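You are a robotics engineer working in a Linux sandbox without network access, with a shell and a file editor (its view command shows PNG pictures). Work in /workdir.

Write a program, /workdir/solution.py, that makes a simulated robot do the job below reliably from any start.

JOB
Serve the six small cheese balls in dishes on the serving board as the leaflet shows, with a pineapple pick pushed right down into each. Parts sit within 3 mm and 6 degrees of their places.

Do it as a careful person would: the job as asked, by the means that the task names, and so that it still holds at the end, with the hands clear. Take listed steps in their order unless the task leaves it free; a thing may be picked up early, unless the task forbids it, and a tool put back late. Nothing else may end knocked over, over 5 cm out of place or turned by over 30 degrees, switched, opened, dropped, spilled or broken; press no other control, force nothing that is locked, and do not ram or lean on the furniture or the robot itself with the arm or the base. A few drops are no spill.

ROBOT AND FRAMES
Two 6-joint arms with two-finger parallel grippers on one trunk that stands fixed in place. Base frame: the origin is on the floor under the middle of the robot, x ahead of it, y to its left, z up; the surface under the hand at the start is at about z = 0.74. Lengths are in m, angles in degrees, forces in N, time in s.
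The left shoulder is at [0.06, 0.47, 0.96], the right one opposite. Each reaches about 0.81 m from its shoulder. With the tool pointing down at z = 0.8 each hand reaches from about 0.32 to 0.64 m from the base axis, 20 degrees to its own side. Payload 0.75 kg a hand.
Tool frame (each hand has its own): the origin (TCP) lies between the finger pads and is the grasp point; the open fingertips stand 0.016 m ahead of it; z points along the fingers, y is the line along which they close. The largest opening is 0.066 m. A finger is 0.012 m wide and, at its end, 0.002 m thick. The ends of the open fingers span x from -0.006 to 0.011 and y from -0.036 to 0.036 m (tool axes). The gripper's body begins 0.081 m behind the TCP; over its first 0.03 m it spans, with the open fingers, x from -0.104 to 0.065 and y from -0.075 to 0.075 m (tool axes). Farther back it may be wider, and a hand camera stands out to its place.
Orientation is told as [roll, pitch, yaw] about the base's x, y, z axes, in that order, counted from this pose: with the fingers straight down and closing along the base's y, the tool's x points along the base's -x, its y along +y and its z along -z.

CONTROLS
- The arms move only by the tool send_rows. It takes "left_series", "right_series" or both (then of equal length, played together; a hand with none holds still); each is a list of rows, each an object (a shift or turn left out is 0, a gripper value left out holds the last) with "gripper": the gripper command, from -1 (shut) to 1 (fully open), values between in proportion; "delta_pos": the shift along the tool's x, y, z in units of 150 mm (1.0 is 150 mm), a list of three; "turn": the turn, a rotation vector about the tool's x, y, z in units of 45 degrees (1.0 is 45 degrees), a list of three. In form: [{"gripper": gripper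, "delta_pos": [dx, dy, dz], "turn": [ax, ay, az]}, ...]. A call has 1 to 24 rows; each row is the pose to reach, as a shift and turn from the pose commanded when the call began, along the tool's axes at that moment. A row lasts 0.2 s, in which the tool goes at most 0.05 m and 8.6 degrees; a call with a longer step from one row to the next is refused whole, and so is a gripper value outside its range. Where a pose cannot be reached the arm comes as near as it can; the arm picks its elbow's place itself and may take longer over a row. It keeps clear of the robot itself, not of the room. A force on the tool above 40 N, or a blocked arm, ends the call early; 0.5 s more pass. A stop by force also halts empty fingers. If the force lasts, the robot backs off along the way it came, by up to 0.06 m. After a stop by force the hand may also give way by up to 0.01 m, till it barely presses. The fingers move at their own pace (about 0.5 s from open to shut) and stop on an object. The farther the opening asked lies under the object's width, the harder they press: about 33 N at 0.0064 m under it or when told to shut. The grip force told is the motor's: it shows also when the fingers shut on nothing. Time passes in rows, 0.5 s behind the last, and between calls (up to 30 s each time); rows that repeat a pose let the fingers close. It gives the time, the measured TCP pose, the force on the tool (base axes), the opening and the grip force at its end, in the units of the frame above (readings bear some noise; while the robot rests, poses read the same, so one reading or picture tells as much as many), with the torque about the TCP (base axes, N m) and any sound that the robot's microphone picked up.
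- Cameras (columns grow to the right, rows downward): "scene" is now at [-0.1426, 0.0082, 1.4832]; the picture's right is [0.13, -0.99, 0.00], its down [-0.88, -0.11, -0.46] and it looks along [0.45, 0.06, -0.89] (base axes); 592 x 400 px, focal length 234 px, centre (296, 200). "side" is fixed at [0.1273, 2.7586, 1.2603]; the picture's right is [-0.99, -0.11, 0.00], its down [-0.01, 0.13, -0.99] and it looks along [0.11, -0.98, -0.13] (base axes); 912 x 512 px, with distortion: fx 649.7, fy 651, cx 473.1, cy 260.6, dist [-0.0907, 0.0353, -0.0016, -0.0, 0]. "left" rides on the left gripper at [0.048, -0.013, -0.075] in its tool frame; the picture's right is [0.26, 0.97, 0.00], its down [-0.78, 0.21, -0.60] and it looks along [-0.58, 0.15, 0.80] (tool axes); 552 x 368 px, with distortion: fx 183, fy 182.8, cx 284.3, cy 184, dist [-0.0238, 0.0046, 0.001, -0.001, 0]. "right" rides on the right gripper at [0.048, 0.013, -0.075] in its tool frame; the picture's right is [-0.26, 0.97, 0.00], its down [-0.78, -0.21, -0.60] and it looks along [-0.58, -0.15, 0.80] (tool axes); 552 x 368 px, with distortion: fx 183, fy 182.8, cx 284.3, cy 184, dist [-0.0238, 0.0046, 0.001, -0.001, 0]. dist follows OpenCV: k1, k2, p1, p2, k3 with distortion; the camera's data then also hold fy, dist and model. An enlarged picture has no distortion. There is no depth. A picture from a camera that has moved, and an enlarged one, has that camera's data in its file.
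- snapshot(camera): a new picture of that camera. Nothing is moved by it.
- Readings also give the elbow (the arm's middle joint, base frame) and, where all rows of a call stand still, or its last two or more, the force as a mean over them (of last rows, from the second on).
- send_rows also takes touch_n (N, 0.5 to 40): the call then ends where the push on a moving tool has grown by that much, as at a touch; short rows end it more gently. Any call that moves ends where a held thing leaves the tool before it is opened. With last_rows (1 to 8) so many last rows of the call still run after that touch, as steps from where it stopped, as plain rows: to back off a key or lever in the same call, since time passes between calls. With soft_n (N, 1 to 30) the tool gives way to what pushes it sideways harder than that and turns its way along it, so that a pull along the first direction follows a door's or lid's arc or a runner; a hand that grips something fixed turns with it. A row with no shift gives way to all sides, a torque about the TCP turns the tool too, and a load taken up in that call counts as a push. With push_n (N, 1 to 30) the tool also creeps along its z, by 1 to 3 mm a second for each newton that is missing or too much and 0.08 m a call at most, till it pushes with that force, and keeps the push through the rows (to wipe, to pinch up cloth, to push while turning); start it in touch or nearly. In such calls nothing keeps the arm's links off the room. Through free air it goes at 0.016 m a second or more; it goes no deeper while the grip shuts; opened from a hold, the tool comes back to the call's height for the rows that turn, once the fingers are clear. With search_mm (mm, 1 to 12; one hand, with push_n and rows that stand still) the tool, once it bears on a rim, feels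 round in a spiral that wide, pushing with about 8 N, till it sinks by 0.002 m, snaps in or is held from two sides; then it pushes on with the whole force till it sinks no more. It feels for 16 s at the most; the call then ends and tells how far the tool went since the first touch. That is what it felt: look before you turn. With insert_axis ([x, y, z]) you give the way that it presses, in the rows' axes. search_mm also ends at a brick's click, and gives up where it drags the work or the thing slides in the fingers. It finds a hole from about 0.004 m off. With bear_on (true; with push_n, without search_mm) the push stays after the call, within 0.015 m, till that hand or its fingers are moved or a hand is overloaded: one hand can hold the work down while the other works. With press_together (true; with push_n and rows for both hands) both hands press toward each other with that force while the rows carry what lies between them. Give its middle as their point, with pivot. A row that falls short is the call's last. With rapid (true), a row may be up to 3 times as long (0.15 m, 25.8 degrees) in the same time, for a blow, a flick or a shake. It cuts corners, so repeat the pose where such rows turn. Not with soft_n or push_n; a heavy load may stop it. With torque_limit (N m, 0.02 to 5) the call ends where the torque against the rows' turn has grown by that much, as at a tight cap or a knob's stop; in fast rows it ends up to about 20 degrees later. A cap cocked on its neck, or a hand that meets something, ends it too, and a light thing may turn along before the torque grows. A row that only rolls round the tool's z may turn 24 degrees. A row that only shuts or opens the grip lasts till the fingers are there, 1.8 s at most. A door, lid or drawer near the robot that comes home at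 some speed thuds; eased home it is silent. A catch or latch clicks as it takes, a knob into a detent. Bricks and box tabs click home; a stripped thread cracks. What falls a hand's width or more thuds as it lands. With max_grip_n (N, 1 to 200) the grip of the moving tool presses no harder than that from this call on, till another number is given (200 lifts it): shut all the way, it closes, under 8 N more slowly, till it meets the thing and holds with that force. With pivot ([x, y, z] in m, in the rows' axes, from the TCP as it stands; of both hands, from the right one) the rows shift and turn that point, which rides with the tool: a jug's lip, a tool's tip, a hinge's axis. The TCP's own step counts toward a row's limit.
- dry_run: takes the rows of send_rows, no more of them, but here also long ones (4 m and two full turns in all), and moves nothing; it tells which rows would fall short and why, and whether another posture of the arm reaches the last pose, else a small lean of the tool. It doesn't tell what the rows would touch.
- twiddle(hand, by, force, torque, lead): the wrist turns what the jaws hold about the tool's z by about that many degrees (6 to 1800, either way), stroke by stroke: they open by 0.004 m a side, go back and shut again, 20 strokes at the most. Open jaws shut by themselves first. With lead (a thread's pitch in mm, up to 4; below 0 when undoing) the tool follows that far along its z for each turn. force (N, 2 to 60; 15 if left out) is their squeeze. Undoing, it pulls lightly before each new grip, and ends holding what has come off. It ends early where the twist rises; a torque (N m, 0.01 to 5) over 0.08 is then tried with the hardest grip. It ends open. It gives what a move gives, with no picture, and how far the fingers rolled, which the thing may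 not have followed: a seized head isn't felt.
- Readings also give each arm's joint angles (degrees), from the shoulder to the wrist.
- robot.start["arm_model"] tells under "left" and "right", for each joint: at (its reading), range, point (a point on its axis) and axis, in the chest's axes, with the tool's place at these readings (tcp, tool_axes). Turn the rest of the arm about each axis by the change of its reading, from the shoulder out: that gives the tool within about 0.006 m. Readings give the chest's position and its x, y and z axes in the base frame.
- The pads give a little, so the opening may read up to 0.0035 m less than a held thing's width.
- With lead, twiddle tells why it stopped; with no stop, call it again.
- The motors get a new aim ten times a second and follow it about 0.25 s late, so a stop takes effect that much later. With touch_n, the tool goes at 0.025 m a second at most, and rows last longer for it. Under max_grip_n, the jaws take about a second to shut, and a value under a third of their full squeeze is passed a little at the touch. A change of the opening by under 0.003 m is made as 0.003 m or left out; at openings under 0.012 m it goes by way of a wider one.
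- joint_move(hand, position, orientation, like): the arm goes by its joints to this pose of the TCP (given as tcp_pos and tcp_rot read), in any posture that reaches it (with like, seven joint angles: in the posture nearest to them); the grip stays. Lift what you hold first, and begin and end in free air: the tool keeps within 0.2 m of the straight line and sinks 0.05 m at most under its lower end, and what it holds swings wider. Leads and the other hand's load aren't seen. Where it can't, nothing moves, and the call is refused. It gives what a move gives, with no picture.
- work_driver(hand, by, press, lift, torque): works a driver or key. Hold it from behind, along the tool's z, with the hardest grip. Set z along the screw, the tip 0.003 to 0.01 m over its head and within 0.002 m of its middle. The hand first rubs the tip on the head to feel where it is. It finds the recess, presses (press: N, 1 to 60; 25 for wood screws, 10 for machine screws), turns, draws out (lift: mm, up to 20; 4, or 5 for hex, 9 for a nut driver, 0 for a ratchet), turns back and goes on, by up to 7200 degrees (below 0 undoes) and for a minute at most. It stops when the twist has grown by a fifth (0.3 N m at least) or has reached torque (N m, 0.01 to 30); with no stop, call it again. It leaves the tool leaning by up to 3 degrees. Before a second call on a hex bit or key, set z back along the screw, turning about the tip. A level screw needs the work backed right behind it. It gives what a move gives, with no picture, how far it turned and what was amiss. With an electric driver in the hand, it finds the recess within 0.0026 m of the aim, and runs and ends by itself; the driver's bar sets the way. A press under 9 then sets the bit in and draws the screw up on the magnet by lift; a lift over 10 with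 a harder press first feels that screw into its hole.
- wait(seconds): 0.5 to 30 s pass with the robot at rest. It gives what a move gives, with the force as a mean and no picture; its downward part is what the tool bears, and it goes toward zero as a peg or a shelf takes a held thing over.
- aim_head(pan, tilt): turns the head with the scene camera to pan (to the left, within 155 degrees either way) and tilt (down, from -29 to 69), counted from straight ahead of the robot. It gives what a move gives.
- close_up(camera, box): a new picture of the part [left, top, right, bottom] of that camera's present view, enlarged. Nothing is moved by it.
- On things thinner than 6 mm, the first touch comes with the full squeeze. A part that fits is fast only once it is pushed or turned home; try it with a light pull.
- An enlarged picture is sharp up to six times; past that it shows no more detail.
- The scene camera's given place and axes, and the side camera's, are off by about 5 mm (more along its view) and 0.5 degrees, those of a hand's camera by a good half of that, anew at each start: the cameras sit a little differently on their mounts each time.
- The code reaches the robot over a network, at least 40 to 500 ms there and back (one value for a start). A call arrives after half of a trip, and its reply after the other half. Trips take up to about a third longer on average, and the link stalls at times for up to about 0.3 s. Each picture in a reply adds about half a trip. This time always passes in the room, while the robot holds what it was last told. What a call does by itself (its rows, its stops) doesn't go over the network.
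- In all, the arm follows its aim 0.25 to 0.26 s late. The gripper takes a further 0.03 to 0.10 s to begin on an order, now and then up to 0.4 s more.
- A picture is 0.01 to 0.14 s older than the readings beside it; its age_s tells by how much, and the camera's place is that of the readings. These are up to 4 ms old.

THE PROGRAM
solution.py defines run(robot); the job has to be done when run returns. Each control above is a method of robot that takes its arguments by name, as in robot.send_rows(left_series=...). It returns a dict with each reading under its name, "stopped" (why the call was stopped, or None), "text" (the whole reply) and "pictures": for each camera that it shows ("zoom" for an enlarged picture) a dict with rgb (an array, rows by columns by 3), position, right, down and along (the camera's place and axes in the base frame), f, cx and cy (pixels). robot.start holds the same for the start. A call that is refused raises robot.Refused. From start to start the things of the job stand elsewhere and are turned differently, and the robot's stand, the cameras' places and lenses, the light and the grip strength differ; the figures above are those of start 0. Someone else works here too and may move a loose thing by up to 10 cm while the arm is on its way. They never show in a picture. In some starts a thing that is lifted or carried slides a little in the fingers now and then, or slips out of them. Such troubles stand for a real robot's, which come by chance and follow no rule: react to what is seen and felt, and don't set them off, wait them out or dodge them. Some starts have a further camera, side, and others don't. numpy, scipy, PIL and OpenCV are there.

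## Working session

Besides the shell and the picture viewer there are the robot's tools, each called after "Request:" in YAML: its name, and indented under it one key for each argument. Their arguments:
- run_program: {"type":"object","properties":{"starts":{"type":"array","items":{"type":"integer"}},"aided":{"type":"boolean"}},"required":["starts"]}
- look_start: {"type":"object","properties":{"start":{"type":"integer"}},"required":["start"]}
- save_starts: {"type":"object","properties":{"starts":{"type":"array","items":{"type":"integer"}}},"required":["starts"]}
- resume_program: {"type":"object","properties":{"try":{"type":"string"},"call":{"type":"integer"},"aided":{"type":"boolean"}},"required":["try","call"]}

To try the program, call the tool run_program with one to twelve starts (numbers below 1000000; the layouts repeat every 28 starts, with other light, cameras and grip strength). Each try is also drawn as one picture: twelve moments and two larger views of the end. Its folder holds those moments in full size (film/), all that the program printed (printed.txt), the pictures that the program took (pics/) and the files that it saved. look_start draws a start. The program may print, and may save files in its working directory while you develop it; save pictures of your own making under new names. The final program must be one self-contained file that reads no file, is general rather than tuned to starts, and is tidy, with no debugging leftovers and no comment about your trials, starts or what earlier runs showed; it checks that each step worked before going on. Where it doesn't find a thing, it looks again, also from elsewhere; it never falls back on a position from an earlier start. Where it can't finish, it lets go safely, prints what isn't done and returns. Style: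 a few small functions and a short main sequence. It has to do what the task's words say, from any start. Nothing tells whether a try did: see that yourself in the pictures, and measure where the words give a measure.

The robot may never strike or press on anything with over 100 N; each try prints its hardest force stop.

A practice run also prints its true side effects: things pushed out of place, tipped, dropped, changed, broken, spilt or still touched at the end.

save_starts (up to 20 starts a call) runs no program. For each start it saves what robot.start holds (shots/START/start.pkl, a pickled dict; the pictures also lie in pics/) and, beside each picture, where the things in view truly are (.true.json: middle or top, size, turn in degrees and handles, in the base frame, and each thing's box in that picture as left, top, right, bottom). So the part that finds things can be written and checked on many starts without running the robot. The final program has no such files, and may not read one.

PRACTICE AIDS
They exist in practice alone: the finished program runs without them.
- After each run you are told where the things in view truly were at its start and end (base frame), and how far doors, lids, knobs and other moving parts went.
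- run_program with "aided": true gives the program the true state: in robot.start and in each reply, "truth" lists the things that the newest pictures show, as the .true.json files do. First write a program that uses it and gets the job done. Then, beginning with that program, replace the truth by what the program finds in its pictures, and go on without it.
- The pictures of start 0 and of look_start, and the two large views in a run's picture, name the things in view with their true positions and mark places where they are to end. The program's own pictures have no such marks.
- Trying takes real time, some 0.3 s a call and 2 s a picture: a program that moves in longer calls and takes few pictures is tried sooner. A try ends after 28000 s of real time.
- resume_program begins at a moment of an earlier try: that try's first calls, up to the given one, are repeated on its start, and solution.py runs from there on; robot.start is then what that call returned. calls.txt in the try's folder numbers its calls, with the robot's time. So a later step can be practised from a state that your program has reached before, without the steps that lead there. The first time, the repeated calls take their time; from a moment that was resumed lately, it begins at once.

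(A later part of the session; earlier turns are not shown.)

```bash
cd /workdir; ls; ls dev runs; cat solution.py; wc -l dev/main.py; sed -n 1,330p dev/main.py
```

```text
dev
pics
runs
shots
solution.py
start0
dev:
__pycache__
arm.py
ballb.py
bfit.py
dims.py
dims2.py
exp1.py
fing.py
fitsets.py
fr.py
harness.py
kin.py
layouts.py
lf.py
lib.py
main.py
main_v0.py
mkstate.py
mont.py
moves.py
moves2.py
plot.py
reach.py
runs.py
shapes.py
st14.pkl
stiff.py
t1.py
t2.py
t3.py
t4.py
t5.py
tab.py
vis.py
vision.py
vt.py

runs:
002_start1
004_start0
005_start0
006_start0
006_start2
006_start5
007_start0
008_start0
009_start0
009_start2
010_start2
011_start2
012_start2
013_start110
013_start35
013_start37
013_start48
013_start69
013_start89
014_start2
015_start2
016_start2
import sys; sys.path.insert(0,'/workdir/dev')
import harness, exp1
def run(robot): harness.run(robot,main=exp1.main)
922 dev/main.py
"""Serves six cheese balls in dishes on the board and pushes a pineapple pick into each.

Everything is found by fitting known outlines to the edges in a picture. The head camera tells roughly where
things are; the hand cameras, calibrated on the board, measure each part, its seat and the result from close by.
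Lengths are in metres and angles in radians; a hand's place is the point between the ends of its fingers.
"""
import copy
from collections import namedtuple

import cv2
import numpy as np
from scipy.optimize import least_squares
from scipy.spatial.transform import Rotation
from scipy.stats import qmc

X, Y, Z = LEVEL = np.eye(3)
DEGREE = np.pi / 180
norm = np.linalg.norm


class Trouble(Exception):
    """A step did not work; it is tried again after a fresh look."""


class Stuck(Exception):
    """The job cannot be finished."""


# ---------------------------------------------------------------- geometry

def turn(vector):
    return Rotation.from_rotvec(vector).as_matrix()


def turn_of(matrix):
    return Rotation.from_matrix(matrix).as_rotvec()


def euler(order, *angles):
    return Rotation.from_euler(order, np.stack(np.broadcast_arrays(*angles), -1)).as_matrix()


def heading(axes):
    return np.arctan2(axes[1, 0], axes[0, 0])


def uprighting(axes):
    """The rotation vector that stands these axes upright."""
    return np.cross(axes[:, 2], Z)


def lattice(*values):
    return np.stack(np.meshgrid(*values, indexing="ij"), -1).reshape(-1, len(values)).astype(float)


def ring(radius, centre):
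    angle = np.linspace(0, 2 * np.pi, 72, endpoint=False)
    return centre + radius * np.c_[np.cos(angle), np.sin(angle), 0 * angle]


def sphere(radius, count=900):
    height, angle = np.linspace(-1, 1, count), 2.39996 * np.arange(count)
    wide = np.sqrt(1 - height**2)
    return radius * np.c_[wide * np.cos(angle), wide * np.sin(angle), height]


# ---------------------------------------------------------------- the things

# A convex cloud of points; the colour direction in which its inside exceeds its surround; the height from which
# its outline counts; whether the first piece of its shape hides it.
Piece = namedtuple("Piece", "cloud tint above behind", defaults=[(0, 0, 0), -1.0, False])
Fit = namedtuple("Fit", "place axes quality", defaults=[1.0])

TABLE, BOARD_TOP = 0.740, 0.758
SEATS = lattice([-0.078, 0, 0.078], [-0.038, 0.038], [0])
RECESS = Piece(ring(0.0213, 0))
SLAB = Piece(np.r_[lattice(np.linspace(-0.125, 0.125, 26), [-0.08, 0.08], [0]),
                   lattice([-0.125, 0.125], np.linspace(-0.08, 0.08, 17), [0])])
HANDLE = Piece(np.r_[lattice([0.125], [-0.0175, 0.0175], [0]), ring(0.0175, 0.1675 * X)])
LEAFLET = Piece(lattice([0], [-0.21, 0.21], [0, 0.305]) @ turn(20 * DEGREE * Y).T, (0, 0, 1))
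RIM = Piece(np.r_[ring(0.0278, 0), ring(0.0278, -0.0012 * Z)], (0, 0, 1))
COAT, HOLE = Piece(sphere(0.0185), above=-0.01), Piece(ring(0.0043, 0.018 * Z))
CHERRY = Piece(sphere(0.0088) * [1, 1, 0.94] + 0.0167 * Z, (0.3, -1, 0))
CUBE = Piece((lattice([-0.0079, 0.0079], [-0.0079, 0.0079], [-0.0063, 0.0063])[:, None]
              + sphere(0.0011, 40)).reshape(-1, 3), (0, 1, -1), behind=True)

# Heights are those of a part's middle (of a dish: its rim). foot and top: its extent below and above that.
# bite: how far the fingers reach past it. floor: how low they may go at a seat. entry: the height over the seat
# down to which the part is free. drop: the height over the seat at which it is let go. travel: the fingertips'
# height on the way.
Kind = namedtuple("Kind", "layer shape width opening squeeze bite loose seated foot top floor entry drop travel")
DISH = Kind(0, [RIM], width=0.055, opening=0.066, squeeze=8, bite=0.009, loose=0.758, seated=0.769,
            foot=0.018, top=0.0, floor=0.7595, entry=0.010, drop=0.001, travel=0.805)
BALL = Kind(1, [COAT, HOLE], width=0.037, opening=0.043, squeeze=4, bite=0.005, loose=0.760, seated=0.773,
            foot=0.014, top=0.018, floor=0.7685, entry=0.008, drop=0.001, travel=0.825)
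PICK = Kind(2, [CHERRY, CUBE], width=0.018, opening=0.030, squeeze=5, bite=0.004, loose=0.768, seated=0.799,
            foot=0.023, top=0.038, floor=0.788, entry=0.018, drop=-0.0015, travel=0.875)
LAYERS = [DISH, BALL, PICK]
STEPS = [("dish", DISH, range(6)), ("pecan ball", BALL, (0, 3)), ("chive ball", BALL, (2, 5)),
         ("paprika ball", BALL, (1, 4)), ("pick", PICK, range(6))]
Part = namedtuple("Part", "name kind place axes")


def board_shape(dished=()):
    seats = [Piece(RIM.cloud + seat + (DISH.seated - BOARD_TOP) * Z, RIM.tint) if k in dished
             else Piece(RECESS.cloud + seat) for k, seat in enumerate(SEATS)]
    return [SLAB, HANDLE] + seats


def body(kind, place, axes=LEVEL):
    """Points round all of a part."""
    return place + np.vstack([piece.cloud for piece in kind.shape] + [ring(kind.width / 4, -0.7 * kind.foot * Z)]) @ axes.T


def fingers(width, length):
    ends = np.array([[-0.00485, 0, 0], [0.00485, 0, 0], [0.00485, 0.0026, 0], [-0.00485, 0.0026, 0]])
    slopes = np.array([[-0.343, 0.09, -1], [0.157, 0.09, -1], [0.225, 0.358, -1], [-0.343, 0.358, -1]])
    cloud = np.r_[ends, ends + length * slopes] + width / 2 * Y
    return [Piece(cloud * [1, side, 1], (-1, 0, 0), -0.026) for side in (1, -1)]


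# ---------------------------------------------------------------- seeing

SCATTER = 2 * qmc.Halton(8, scramble=False).random(12000) - 1
FAINT = 0.02


class View:
    """An undistorted picture with its camera, and a mask of where nothing stands in the way."""

    def __init__(self, picture):
        self.rgb = picture["rgb"].astype(np.float32)
        self.eye = np.array(picture["position"])
        self.axes = np.array([picture[key] for key in ("right", "down", "along")]).T
        self.f, self.centre = picture["f"], np.array([picture["cx"], picture["cy"]]) - 0.5
        self.clear = np.zeros(self.rgb.shape[:2], np.float32)
        self.clear[3:-3, 3:-3] = 1
        self.slopes = {}

    def depth(self, points):
        return (points - self.eye) @ self.axes[:, 2]

    def pixels(self, points):
        local = (points - self.eye) @ self.axes
        return self.centre + self.f * local[..., :2] / np.maximum(local[..., 2:], 0.001)

    def at_height(self, point, height):
        """The point at that height which shows where this one does."""
        return self.eye + (point - self.eye) * (height - self.eye[2]) / (point[2] - self.eye[2])

    def box(self, points):
        """The part of the picture, in its own proportions, that holds these points."""
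        pixels, size = self.pixels(points), np.array(self.rgb.shape[1::-1])
        half = size / 2 * np.clip((np.ptp(pixels, axis=0) / size).max(), 0.2, 1)
        middle = np.clip((pixels.min(0) + pixels.max(0)) / 2, half, size - half)
        return np.r_[middle - half, middle + half].tolist()

    def hull(self, points):
        points = points[self.depth(points) > 0.005]
        if len(points) < 3:
            return points
        return points[cv2.convexHull(self.pixels(points).astype(np.float32), returnPoints=False)[:, 0]]

    def without(self, clouds, margin=0.002, solid=True):
        """The same view with these bodies, or just their outlines, masked out."""
        view = copy.copy(self)
        view.clear = self.clear.copy()
        for corners in map(self.hull, clouds):
            if len(corners) > 2:
                polygon = self.pixels(corners).astype(np.int32)
                if solid:
                    cv2.fillConvexPoly(view.clear, polygon, 0)
                cv2.polylines(view.clear, [polygon], True, 0, int(2 * margin * self.f / self.depth(corners).max()) + 1)
        return view

    def trace(self, shape, place, axes, count):
        """About count points along the shape's outlines, with their tangents and tints."""
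        loops = [(self.hull(place + piece.cloud @ axes.T), piece) for piece in shape]
        loops = [(np.r_[loop, loop[:1]], piece) for loop, piece in loops if len(loop) > 2]
        runs = [np.r_[0, norm(np.diff(loop, axis=0), axis=1).cumsum()] for loop, _ in loops]
        if not runs:
            raise Trouble("the camera looks elsewhere")
        spacing, rows = sum(run[-1] for run in runs) / count, []
        for (loop, piece), run in zip(loops, runs):
            marks = np.linspace(0, run[-1], 2 * max(int(run[-1] / spacing), 8) + 1)
            points = np.array([np.interp(marks, run, values) for values in loop.T]).T
            middles, tangents = points[1::2], 0.05 * np.diff(points[::2], axis=0)
            row = np.c_[middles, tangents, np.tile(piece.tint, (len(middles), 1))]
            shown = (middles - place) @ axes[:, 2] > piece.above
            if piece.behind:
                front = self.pixels(loops[0][0]).astype(np.float32)
                shown &= [cv2.pointPolygonTest(front, pixel, False) < 0 for pixel in self.pixels(middles).tolist()]
            rows.append(row[shown])
        return np.split(np.vstack(rows), 3, axis=1)

    def normals(self, points, tangents):
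        pixels = self.pixels(points)
        ahead = self.pixels(points + tangents) - pixels
        return pixels, ahead[..., ::-1] * [1, -1] / (norm(ahead, axis=-1, keepdims=True) + 1e-9)

    def contrast(self, pixels, normals, tints, blur):
        """The squared colour slope across an outline (none if it runs against the tint) and along it."""
        if blur not in self.slopes:
            soft = cv2.GaussianBlur(self.rgb, (0, 0), blur)
            scale = blur / 8 / (cv2.GaussianBlur(self.rgb.mean(2), (0, 0), 3 * blur + 3) + 15)[..., None]
            self.slopes[blur] = [cv2.Sobel(soft, cv2.CV_32F, *order) * scale for order in ((1, 0), (0, 1))]
        right, down = (sample(slope, pixels) for slope in self.slopes[blur])
        nx, ny = np.split(normals.astype(np.float32), 2, axis=-1)
        across, along = right * nx + down * ny, right * ny - down * nx
        return (across**2).sum(-1) * ((across * tints).sum(-1) <= 0), (along**2).sum(-1)

    def support(self, points, tangents, tints, blur):
        """How well the picture's edges follow an outline: about 1 if fully, about 0 by chance."""
        pixels, normals = self.normals(points, tangents)
        across, along = self.contrast(pixels, normals, tints, blur)
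        seen = sample(self.clear, pixels)
        votes = seen * (across - along) / (across + along + FAINT**2)
        return votes.sum(-1) / (0.8 * seen.sum(-1) + 0.2 * seen.shape[-1])


def sample(image, pixels):
    at = pixels.astype(np.float32).reshape(-1, pixels.shape[-2], 2)
    return cv2.remap(image, at, None, cv2.INTER_LINEAR).reshape(pixels.shape[:-1] + image.shape[2:])


def leeway(*shifts, turns=()):
    """The ways in which a pose may be off, each as far as it can: rows of a shift and a rotation vector."""
    return np.array([np.r_[shift, 0, 0, 0] for shift in shifts] + [np.r_[0, 0, 0, vector] for vector in turns])


def sway(view, points, middle, spread):
    """How far each way of the spread moves the points in the picture."""
    moved = points + 1e-3 * (spread[:, None, :3] + np.cross(spread[:, None, 3:], points - middle))
    return 1e3 * (view.pixels(moved) - view.pixels(points))


def search(view, shape, guess, spread, grain, count):
    """Moves scattered round the guess, about a grain apart, with their scores: the best first."""
    points, tangents, tints = view.trace(shape, guess.place, guess.axes, count)
    scale = view.f / max(norm(guess.place - view.eye), view.depth(guess.place))
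    extents = np.median(norm(sway(view, points, guess.place, spread), axis=-1), axis=1) / (grain * scale)
    tries = int(np.prod(np.maximum(2 * extents, 1))) + 30
    moves = np.r_[np.zeros((1, 6)), SCATTER[:tries, np.argsort(np.argsort(-extents))] @ spread]
    places, turns = guess.place + moves[:, :3], turn(moves[:, 3:])
    back = turns.transpose(0, 2, 1)
    scores = view.support((points - guess.place) @ back + places[:, None], tangents @ back, tints,
                          max(round(1.2 * grain * scale) / 2, 1.0))
    order = np.argsort(-scores)
    return moves[order], scores[order], max(1.5 * grain * scale, 3)


def refine(view, shape, guess, spread, move, reach):
    """Draws the moved outline onto the nearest edges, in ever narrower windows."""
    weights = np.linalg.lstsq(spread.T, move, rcond=None)[0]
    for window in np.geomspace(reach, 1.5, 6):
        place = guess.place + move[:3]
        points, tangents, tints = view.trace(shape, place, turn(move[3:]) @ guess.axes, 100 + 30 * len(shape))
        pixels, normals = view.normals(points, tangents)
        offsets = np.linspace(-2 * window, 2 * window, 25)
        across, along = view.contrast(pixels[:, None] + offsets[:, None] * normals[:, None], normals[:, None],
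                                      tints[:, None], 1.0)
        edge = np.maximum(across - along, 0)
        peak = (edge * np.exp(-(offsets / window)**2)).argmax(1)
        near = edge * np.exp(-0.5 * (offsets - offsets[peak, None])**2)
        misses = near @ offsets / (near.sum(1) + 1e-12)
        trust = sample(view.clear, pixels) * near.max(1) / (near.max(1) + FAINT**2)
        slopes = (sway(view, points, place, spread) * normals).sum(-1)
        change = np.zeros(len(spread))
        for _ in range(4):
            weighted = slopes * trust / (1 + (2.5 * (misses - change @ slopes) / window)**2)**2
            change = np.linalg.solve(weighted @ slopes.T + 16 * np.eye(len(spread)), weighted @ misses - 16 * weights)
        weights = weights + change
        move = weights @ spread
    place, axes = guess.place + move[:3], turn(move[3:]) @ guess.axes
    return Fit(place, axes, view.support(*view.trace(shape, place, axes, 200), 1.0))


def locate(view, shape, guess, spread, grain=0.0007, keep=4):
    moves, _, reach = search(view, shape, guess, spread, grain, 80)
    return max((refine(view, shape, guess, spread, move, reach) for move in moves[:keep]), key=lambda fit: fit.quality)


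def spot(view, piece, height, least):
    """All places on the table where the piece shows at that height, the clearest first."""
    fits, spread, grain = [], leeway(0.021 * X, 0.021 * Y), 0.002 if piece is not CHERRY else 0.0015
    cells = lattice(np.arange(0.16, 0.9, 0.036), np.arange(-0.62, 0.66, 0.036), [height])
    for place in cells[(sample(view.clear, view.pixels(cells)) > 0) & (view.depth(cells) > 0.05)]:
        moves, scores, reach = search(view, [piece], Fit(place, LEVEL), spread, grain, 24)
        if scores[0] > 0.7 * least:
            fits.append(refine(view, [piece], Fit(place, LEVEL), spread, moves[0], reach))
    return distinct([fit for fit in fits if fit.quality > least], 0.9 * np.ptp(piece.cloud[:, 0]))


def distinct(fits, apart):
    kept = []
    for fit in sorted(fits, key=lambda fit: -fit.quality):
        if all(norm(fit.place - other.place) > apart for other in kept):
            kept.append(fit)
    return kept


def colours(view, centre, radius):
    """The logarithms of the colours that a round body shows."""
    disc = np.vstack([ring(share * radius, 0) for share in (0.25, 0.45, 0.65)]) @ view.axes.T
    return np.log(sample(view.rgb, view.pixels(centre + disc)) + 5)


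def name_of(view, kind, place):
    """What the colours at a place say it is; None if it is no part of that kind."""
    logs = colours(view, place + 0.017 * Z * (kind is PICK), kind.width / 2)
    red, green, blue = np.median(logs, axis=0)
    if kind is DISH:
        return "dish" if red - blue < 0.5 and green > 4 else None
    if kind is PICK:
        return "pick" if red - green > 0.7 else None
    if red - green < -0.05 and green - blue > 0.3:
        return "chive ball"
    if red - green > 0.75:
        return "paprika ball"
    return "pecan ball" if red - blue > 0.35 and logs[:, 1].std() > 0.15 else None


def find_board(view, dished):
    """Tries the board round the clearest recesses and dishes, at every heading."""
    seeds = spot(view, RECESS, BOARD_TOP, 0.6)[:5]
    if dished:
        seeds += [Fit(fit.place * [1, 1, 0] + BOARD_TOP * Z, LEVEL) for fit in spot(view, RIM, DISH.seated, 0.4)[:8]]
    shape, best = board_shape(dished), Fit(None, None, 0.0)
    for seed in seeds:
        for seat in SEATS:
```

```bash
cd /workdir; sed -n 330,660p dev/main.py
```

```text
        for seat in SEATS:
            shifted = [piece._replace(cloud=piece.cloud - seat) for piece in shape]
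            fit = locate(view, shifted, seed, leeway(0.002 * X, 0.002 * Y, turns=[np.pi * Z]), 0.002, 1)
            if fit.quality > best.quality:
                best = Fit(fit.place - fit.axes @ seat, fit.axes, fit.quality)
    return best


# ---------------------------------------------------------------- the arms

SHOULDERS = {"left": np.array([0.06, 0.47, 0.96]), "right": np.array([0.06, -0.47, 0.96])}
UPPER, FORE, HAND, TIP = np.hypot(0.3, 0.06), 0.3, 0.2, np.array([0.002, 0, 0.017])
DOWN, WRIST_TO_TOOL = np.diag([-1.0, 1, -1]), np.array([[0, 0, 1.0], [0, 1, 0], [-1, 0, 0]])
# How far each joint stays off its aim under a unit load, when it has turned backward and forward.
LAGS = DEGREE * np.array([[0.18, 1.72, 0.85, 0.18, 0.24, 0.12], [-0.17, 0.38, 0.04, -0.08, -0.12, -0.2]])
GIVE = DEGREE * np.array([0.25, 0.33, 0.3, 0.6, 0.6, 0.6])  # how far each joint yields to one newton metre
ERROR_SIZES = np.r_[DEGREE * np.array([1, 1, 1, 3, 3, 3, 0.5, 0.5, 0.5]), 0.015, 0.015, 0.005]


def attitude(yaw, lean):
    """The hand's axes with the fingers leaning out of the vertical toward yaw."""
    return euler("ZY", yaw, -lean) @ DOWN


def forward(q):
    """The TCP, from the shoulder, and the hand's axes at these joint angles."""
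    upper, fore = euler("ZY", q[0], q[1]), euler("ZY", q[0], q[1] + q[2])
    axes = fore @ euler("XYX", *q[3:]) @ WRIST_TO_TOOL
    return UPPER * upper[:, 0] + FORE * fore[:, 0] + HAND * axes[:, 2], axes


def burden(q):
    """The load on each joint."""
    fore = np.cos(q[1] + q[2])
    return np.array([1, np.cos(q[1]) + 0.55 * fore, 0.25 + fore, 1, 1, 1])


def arm_angles(place, point):
    """Swing, lift and elbow that bring a point, given in the forearm's frame, to a place."""
    (x, y, z), (ahead, aside, up) = place.T, point.T
    out, length = np.sqrt(np.maximum(x**2 + y**2 - aside**2, 1e-6)), np.hypot(ahead, up)
    bend = np.arccos(np.clip((out**2 + z**2 - UPPER**2 - length**2) / (2 * UPPER * length), -1, 1))
    lift = -np.arctan2(z, out) - np.arctan2(length * np.sin(bend), UPPER + length * np.cos(bend))
    return np.stack([np.arctan2(y, x) - np.arctan2(aside, out), lift, bend + np.arctan2(up, ahead)], -1)


def inverse(place, axes):
    q = arm_angles(place - HAND * axes[..., 2], FORE * X)
    wrist = np.swapaxes(euler("ZY", q[..., 0], q[..., 1] + q[..., 2]), -1, -2) @ axes @ WRIST_TO_TOOL.T
    return np.concatenate([q, Rotation.from_matrix(wrist).as_euler("XYX")], -1)


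class Arm:
    """One arm, moved by where its fingertips truly are, with its joints' sag and friction made up for."""

    def __init__(self, robot, side):
        self.robot, self.side, self.shoulder = robot, side, SHOULDERS[side]
        self.errors = np.zeros(12)  # joint offsets, turn of the camera, shift against the head camera
        self.lags, self.load, self.aim, self.parked, self.snapped = LAGS.copy(), None, None, False, False
        self.note(robot.start)
        self.lens = View(robot.start["pictures"][side])
        place, axes = forward(self.q)
        self.mount = axes.T @ (self.lens.eye - self.shoulder - place), axes.T @ self.lens.axes
        self.eye = self.mount[0] - TIP

    def pose(self, q, errors):
        place, axes = forward(q + errors[:6])
        return self.shoulder + errors[9:] + place + axes @ TIP, axes

    def camera(self, q, errors):
        place, axes = self.pose(q, errors)
        axes = axes @ turn(errors[6:9])
        return place + axes @ self.eye, axes @ self.mount[1]

    def joints(self, place, axes):
        return inverse(place - axes @ TIP - self.shoulder - self.errors[9:], axes) - self.errors[:6]

    def settle(self, tcp, axes):
        self.q = inverse(tcp - self.shoulder, axes)
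        self.place, self.axes = self.pose(self.q, self.errors)

    def note(self, reply):
        self.width = reply[self.side + "_grip_width"]
        self.settle(np.array(reply[self.side + "_tcp_pos"]),
                    euler("xyz", *np.radians(reply[self.side + "_tcp_rot"])) @ DOWN)

    def look(self, points=None, mask=True):
        """A picture, enlarged to these points, with the fingers masked out."""
        self.lens.eye, self.lens.axes = self.camera(self.q, self.errors)
        box = [0, 0, *self.lens.rgb.shape[1::-1]] if points is None else self.lens.box(points)
        view = View(self.robot.close_up(camera=self.side, box=box)["pictures"]["zoom"])
        axes = view.axes @ self.mount[1].T
        self.settle(view.eye - axes @ self.mount[0], axes)
        view.eye, view.axes = self.camera(self.q, self.errors)
        return view.without([self.place + piece.cloud @ self.axes.T for piece in fingers(self.width, 0.075) if mask])

    def send(self, aims, width=None, **options):
        place, axes = self.aim
        rows = [{"delta_pos": (axes.T @ (p - place) / 0.15).tolist(),
                 "turn": (turn_of(axes.T @ a) / (45 * DEGREE)).tolist()} for p, a in aims]
        if width:
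            rows[0]["gripper"] = min(width / 0.033 - 1, 1)
        reply = self.robot.send_rows(**{self.side + "_series": rows}, **options)
        self.note(reply)
        self.aim, self.snapped = aims[-1], self.snapped or "snap" in (reply.get("heard") or "")
        if reply["stopped"]:
            self.aim = forward(self.q - self.lags.mean(0) * burden(self.q))
            raise Trouble(reply["stopped"])

    def grip(self, width, **options):
        self.send([self.aim], width, **options)

    def path(self, place, axes, count):
        """Joint angles along the straight line to a pose; the wrist's joints turn evenly, so it never locks."""
        t = np.linspace(0, 1, count + 1)[:, None]
        share, offsets = t * t * (3 - 2 * t), self.errors[:6]
        wrist = (self.q + offsets + share * (self.joints(place, axes) - self.q))[:, 3:]
        tips = FORE * X + euler("XYX", *wrist.T) @ WRIST_TO_TOOL @ (HAND * Z + TIP)
        places = self.place + share * (place - self.place) - self.shoulder - self.errors[9:]
        return np.c_[arm_angles(places, tips), wrist] - offsets

    def step(self, place, axes, pace=0.025, free=True):
        """One move. In free air, what it misses by teaches the joints' lags."""
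        attitudes = Rotation.from_matrix([forward(q)[1] for q in self.path(place, axes, 20)])
        spin = 20 * (attitudes[:-1].inv() * attitudes[1:]).magnitude().max()
        path = self.path(place, axes, int(max(1.5 * norm(place - self.place) / pace, spin / 0.09)) + 1)
        rates = np.diff(path, axis=0)
        moving = np.abs(rates).sum(0) > DEGREE * np.array([0.025, 0.03, 0.04, 0.1, 0.1, 0.1])
        lags = np.where(moving, np.where(rates > 0, self.lags[1], self.lags[0]), self.lags.mean(0))
        rows = [*zip(path, np.r_[lags[:1], lags]), *[(path[-1], lags[-1])] * 2, (path[-1], self.lags.mean(0))]
        aims = [forward(q - lag * burden(q)) for q, lag in rows]
        self.parked = False
        for first in range(0, len(aims), 24):
            self.send(aims[first:first + 24])
        miss = free * np.clip(self.q - path[-1], -0.4 * DEGREE, 0.4 * DEGREE)
        for joint in np.flatnonzero(moving):
            way = int(rates[-1, joint] > 0)
            self.lags[[way, 1 - way], joint] += np.array([0.3, 0.1]) * miss[joint]

    def press(self, place, axes, forces):
        """Bears straight down at a pose with these forces in turn; aiming lower would also push sideways."""
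        q = self.joints(place, axes)
        sinks = np.array([place[2] - self.pose(q + 1e-4 * unit, self.errors)[0][2] for unit in np.eye(6)]) / 1e-4
        lags = np.where(sinks > 0, self.lags[1], self.lags[0])
        lags = np.where(np.abs(sinks) > 0.03, lags, self.lags.mean(0)) * burden(q)
        self.send([forward(q - lags + GIVE * sinks * force) for force in forces])

    def go(self, place, axes, within=0.003, tries=7, **options):
        """Moves until the readings are within that distance of the place."""
        for _ in range(tries):
            aligned = norm(turn_of(self.axes.T @ axes)) < DEGREE
            if aligned and norm(place - self.place) < within:
                return
            self.step(place, self.axes if aligned else axes, **options)
        if norm(place - self.place) > within + 0.003:
            raise Trouble("the hand does not get there")

    def rise(self, height):
        if self.place[2] < height - 0.005:
            self.step(self.place + (height - self.place[2]) * Z, self.axes, pace=0.015)

    def travel(self, place, axes, height):
        """Up to the height, across, and down to the place."""
        if norm((place - self.place)[:2]) > 0.03:
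            self.rise(height)
            self.go(np.r_[place[:2], max(height, place[2])], axes, within=0.008)
        self.go(place, axes)

    def park(self):
        if self.parked:
            return
        place = self.shoulder + [0.24, 0, 0.09]
        if self.aim is not None:
            self.rise(0.88)
            self.step(place, attitude(0, 0))
        self.note(self.robot.joint_move(hand=self.side, position=place.tolist(), orientation=[0, 0, 0],
                                        like=[0, -20, 0, 115, 0, 80, 0]))
        self.aim, self.parked = (place - self.shoulder, attitude(0, 0)), True

    def find_fingertips(self):
        """Learns where the camera sits against the fingers."""
        shape = fingers(self.width, 0.03)
        view = self.look(self.place + lattice([-0.015, 0.015], [-0.055, 0.055], [-0.02, 0.01]) @ self.axes.T, mask=False)
        fit = locate(view, shape, Fit(self.place, self.axes), leeway(*0.011 * LEVEL), 0.0012)
        if fit.quality > 0.6:
            self.eye = self.eye - self.axes.T @ (fit.place - self.place)
        return fit.quality > 0.6

    def learn(self, sightings, board):
        """Solves for the arm's errors from the board's poses in the camera's frame."""
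        def misfit(scaled):
            rows = [scaled]
            for q, place, axes in sightings:
                eye, frame = self.camera(q, scaled * ERROR_SIZES)
                rows += [(eye + frame @ place - board.place) / 0.0007,
                         turn_of(frame @ axes @ board.axes.T) / (0.25 * DEGREE)]
            return np.concatenate(rows)
        result = least_squares(misfit, self.errors / ERROR_SIZES, loss="soft_l1", f_scale=2)
        self.errors = result.x * ERROR_SIZES
        self.place, self.axes = self.pose(self.q, self.errors)
        return np.abs(result.fun[12:]).reshape(-1, 6).max(1)


# ---------------------------------------------------------------- choosing postures

LEANS = DEGREE * np.arange(-20, 51, 5)
LOWEST = DEGREE * np.array([-110, -170, 17, -135, 12, -160])
HIGHEST = DEGREE * np.array([110, -10, 158, 135, 115, 160])
EASY = DEGREE * np.array([10, 5, 18, 60, 15, 40])
GRIPPER = np.r_[lattice([-0.106, 0.063], np.linspace(-0.075, 0.075, 9), [-0.098, -0.128]),
                lattice([-0.035, 0.035], [-0.035, 0.035], [-0.217]), lattice([0], [-0.04, 0.04], [0])]
ROBOT_FRONT, ROBOT_TOP = 0.17, 0.89
HOPELESS = 100


def barrier(margin, easy):
    """A cost that is nil while the margin is easy and hopeless once it is gone."""
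    return 3 * np.clip(1 - margin / easy, 0, None)**2 + HOPELESS * (margin < 0)


class Job:
    def __init__(self, robot):
        self.robot, self.arms = robot, [Arm(robot, side) for side in SHOULDERS]
        self.board = self.leaflet = self.lens = self.parts = None
        self.layers = [0] * len(SEATS)  # how many parts are checked and done on each seat
        self.corrections, self.mistaken, self.troubles = {}, [], 0
        self.chance = np.random.default_rng(0)

    def seat(self, index, kind):
        return (self.board.place + self.board.axes @ SEATS[index]) * [1, 1, 0] + kind.seated * Z

    def seat_under(self, place):
        return next((k for k in range(len(SEATS)) if norm((self.seat(k, DISH) - place)[:2]) < 0.012), None)

    def standing(self):
        """The kind and place of every part that is known to stand somewhere."""
        done = [(kind, self.seat(k, kind)) for k, count in enumerate(self.layers) for kind in LAYERS[:count]]
        return done + [(part.kind, part.place) for part in self.parts or []]

    def strain(self, arm, places, axes):
        """How awkward these hand poses are for the joints, and how near they bring the gripper to anything."""
        q = arm.joints(places, axes)
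        cost = barrier(np.minimum(q - LOWEST, HIGHEST - q), EASY).sum(1)
        points = places[:, None] + GRIPPER @ axes.transpose(0, 2, 1)
        front = np.maximum(points[..., 0] - arm.errors[9] - ROBOT_FRONT, points[..., 2] - ROBOT_TOP)
        ahead, aside, up = np.moveaxis((points - self.leaflet.place) @ self.leaflet.axes, -1, 0)
        leaflet = np.maximum(0.36 * up - ahead, np.abs(aside) - 0.21)
        cost += barrier(front.min(1), 0.015) + barrier(leaflet.min(1) + 0.01, 0.045)
        gaps = points[:, :-2, 2] - BOARD_TOP
        for kind, place in self.standing():
            near = norm(points[:, :-2, :2] - place[:2], axis=-1) < kind.width / 2 + 0.02
            gaps = np.where(near, np.minimum(gaps, points[:, :-2, 2] - place[2] - kind.top), gaps)
        return cost + barrier(gaps.min(1) - 0.004, 0.02)

    def postures(self, arm, kind, place, axes, leans=LEANS):
        """For each lean, the cost and the yaw of the best way to hold a part at this place."""
        outward = np.arctan2(*(place - arm.shoulder)[1::-1])
        yaws = DEGREE * np.arange(-90, 91, 10)
        if kind is PICK:
            yaws = (heading(axes) - outward) % (np.pi / 2) + np.array([-np.pi, -np.pi / 2, 0, np.pi / 2])
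        lean, yaw = lattice(leans, yaws).T
        attitudes = attitude(outward + yaw, lean)
        tips = place + kind.bite * attitudes[..., 2]
        high = arm.joints(tips * [1, 1, 0] + kind.travel * Z, attitudes)
        cost = self.strain(arm, tips, attitudes) + barrier(np.minimum(high - LOWEST, HIGHEST - high), EASY / 2).sum(1)
        cost += 0.5 * yaw**2 + ((lean - 22 * DEGREE) / (12 * DEGREE if kind is PICK else 20 * DEGREE))**2
        cost = (cost + self.chance.random(len(cost)) * min(self.troubles, 3)).reshape(len(leans), -1)
        return cost.min(1), outward + yaws[cost.argmin(1)]

    def choose(self, name, kind, waiting):
        """The next move as arm, part, lean and seat: the hardest seat first, by way of another one if need be."""
        holder = next((arm for arm in self.arms if arm.load), None)
        parts = [holder.load] if holder else [part for part in self.parts if part.name == name]
        taken = {self.seat_under(part.place) for part in self.parts}
        free = [k for k, count in enumerate(self.layers) if count == kind.layer and k not in taken]
        puts = {(arm, k): self.postures(arm, kind, self.seat(k, kind), self.board.axes)[0]
                for arm in self.arms for k in set(free) | set(waiting)}
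        if holder:
            takes = [(holder, holder.load, np.where(LEANS == holder.lean, 0, HOPELESS))]
        else:
            takes = [(arm, part, self.postures(arm, kind, part.place, part.axes)[0]) for arm in self.arms for part in parts]

        def direct(seat):
            moves = [((cost + puts[arm, seat]).min(), arm, part, LEANS[(cost + puts[arm, seat]).argmin()], seat)
                     for arm, part, cost in takes if seat in free or not holder and self.seat_under(part.place) == seat]
            return min(moves, key=lambda move: move[0], default=(HOPELESS,))

        def best(seat):
            onward = {via: min((puts[arm, via] + puts[arm, seat]).min() for arm in self.arms)
                      for via in free if via != seat and seat in free}
            moves = [(direct(via)[0] + cost + 2,) + direct(via)[1:] for via, cost in onward.items()]
            return min([direct(seat)] + moves, key=lambda move: move[0]) + (seat,)

        moves = [move for move in map(best, waiting) if move[0] < HOPELESS]
        if not moves:
            raise Trouble(f"no {name} is found that a hand can bring to its seat")
        return max(moves, key=lambda move: move[0])[1:]

    # ------------------------------------------------------------ finding things

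    def park(self, but=None):
        for arm in self.arms:
            if arm is not but:
                arm.park()

    def head_view(self, y):
        box = self.lens.box(np.array([[0.24, y, TABLE], [0.86, y, TABLE]]))
        return View(self.robot.close_up(camera="scene", box=box)["pictures"]["zoom"])

    def hand_views(self):
        """Pictures from high up, of what the robot's own front hides from its head."""
        for x, y, lean in ((0.3, 0.3, -25), (0.33, 0.08, -10), (0.5, 0.25, 5)):
            for arm in self.arms:
                self.park(but=arm)
                place = np.array([x, y * np.sign(arm.shoulder[1]), 0.97])
                arm.travel(place, attitude(np.arctan2(*(place - arm.shoulder)[1::-1]) / 2, lean * DEGREE), 0.97)
                yield arm.look()

    def dished(self):
        return [k for k, count in enumerate(self.layers) if count]

    def find_board(self):
        self.park()
        for y in (0.03, 0.2, -0.15):
            view = self.head_view(y)
            fit = find_board(view, self.dished())
            if fit.quality > 0.4:
                self.board = fit
                return
        raise Trouble("the board is not found")
```

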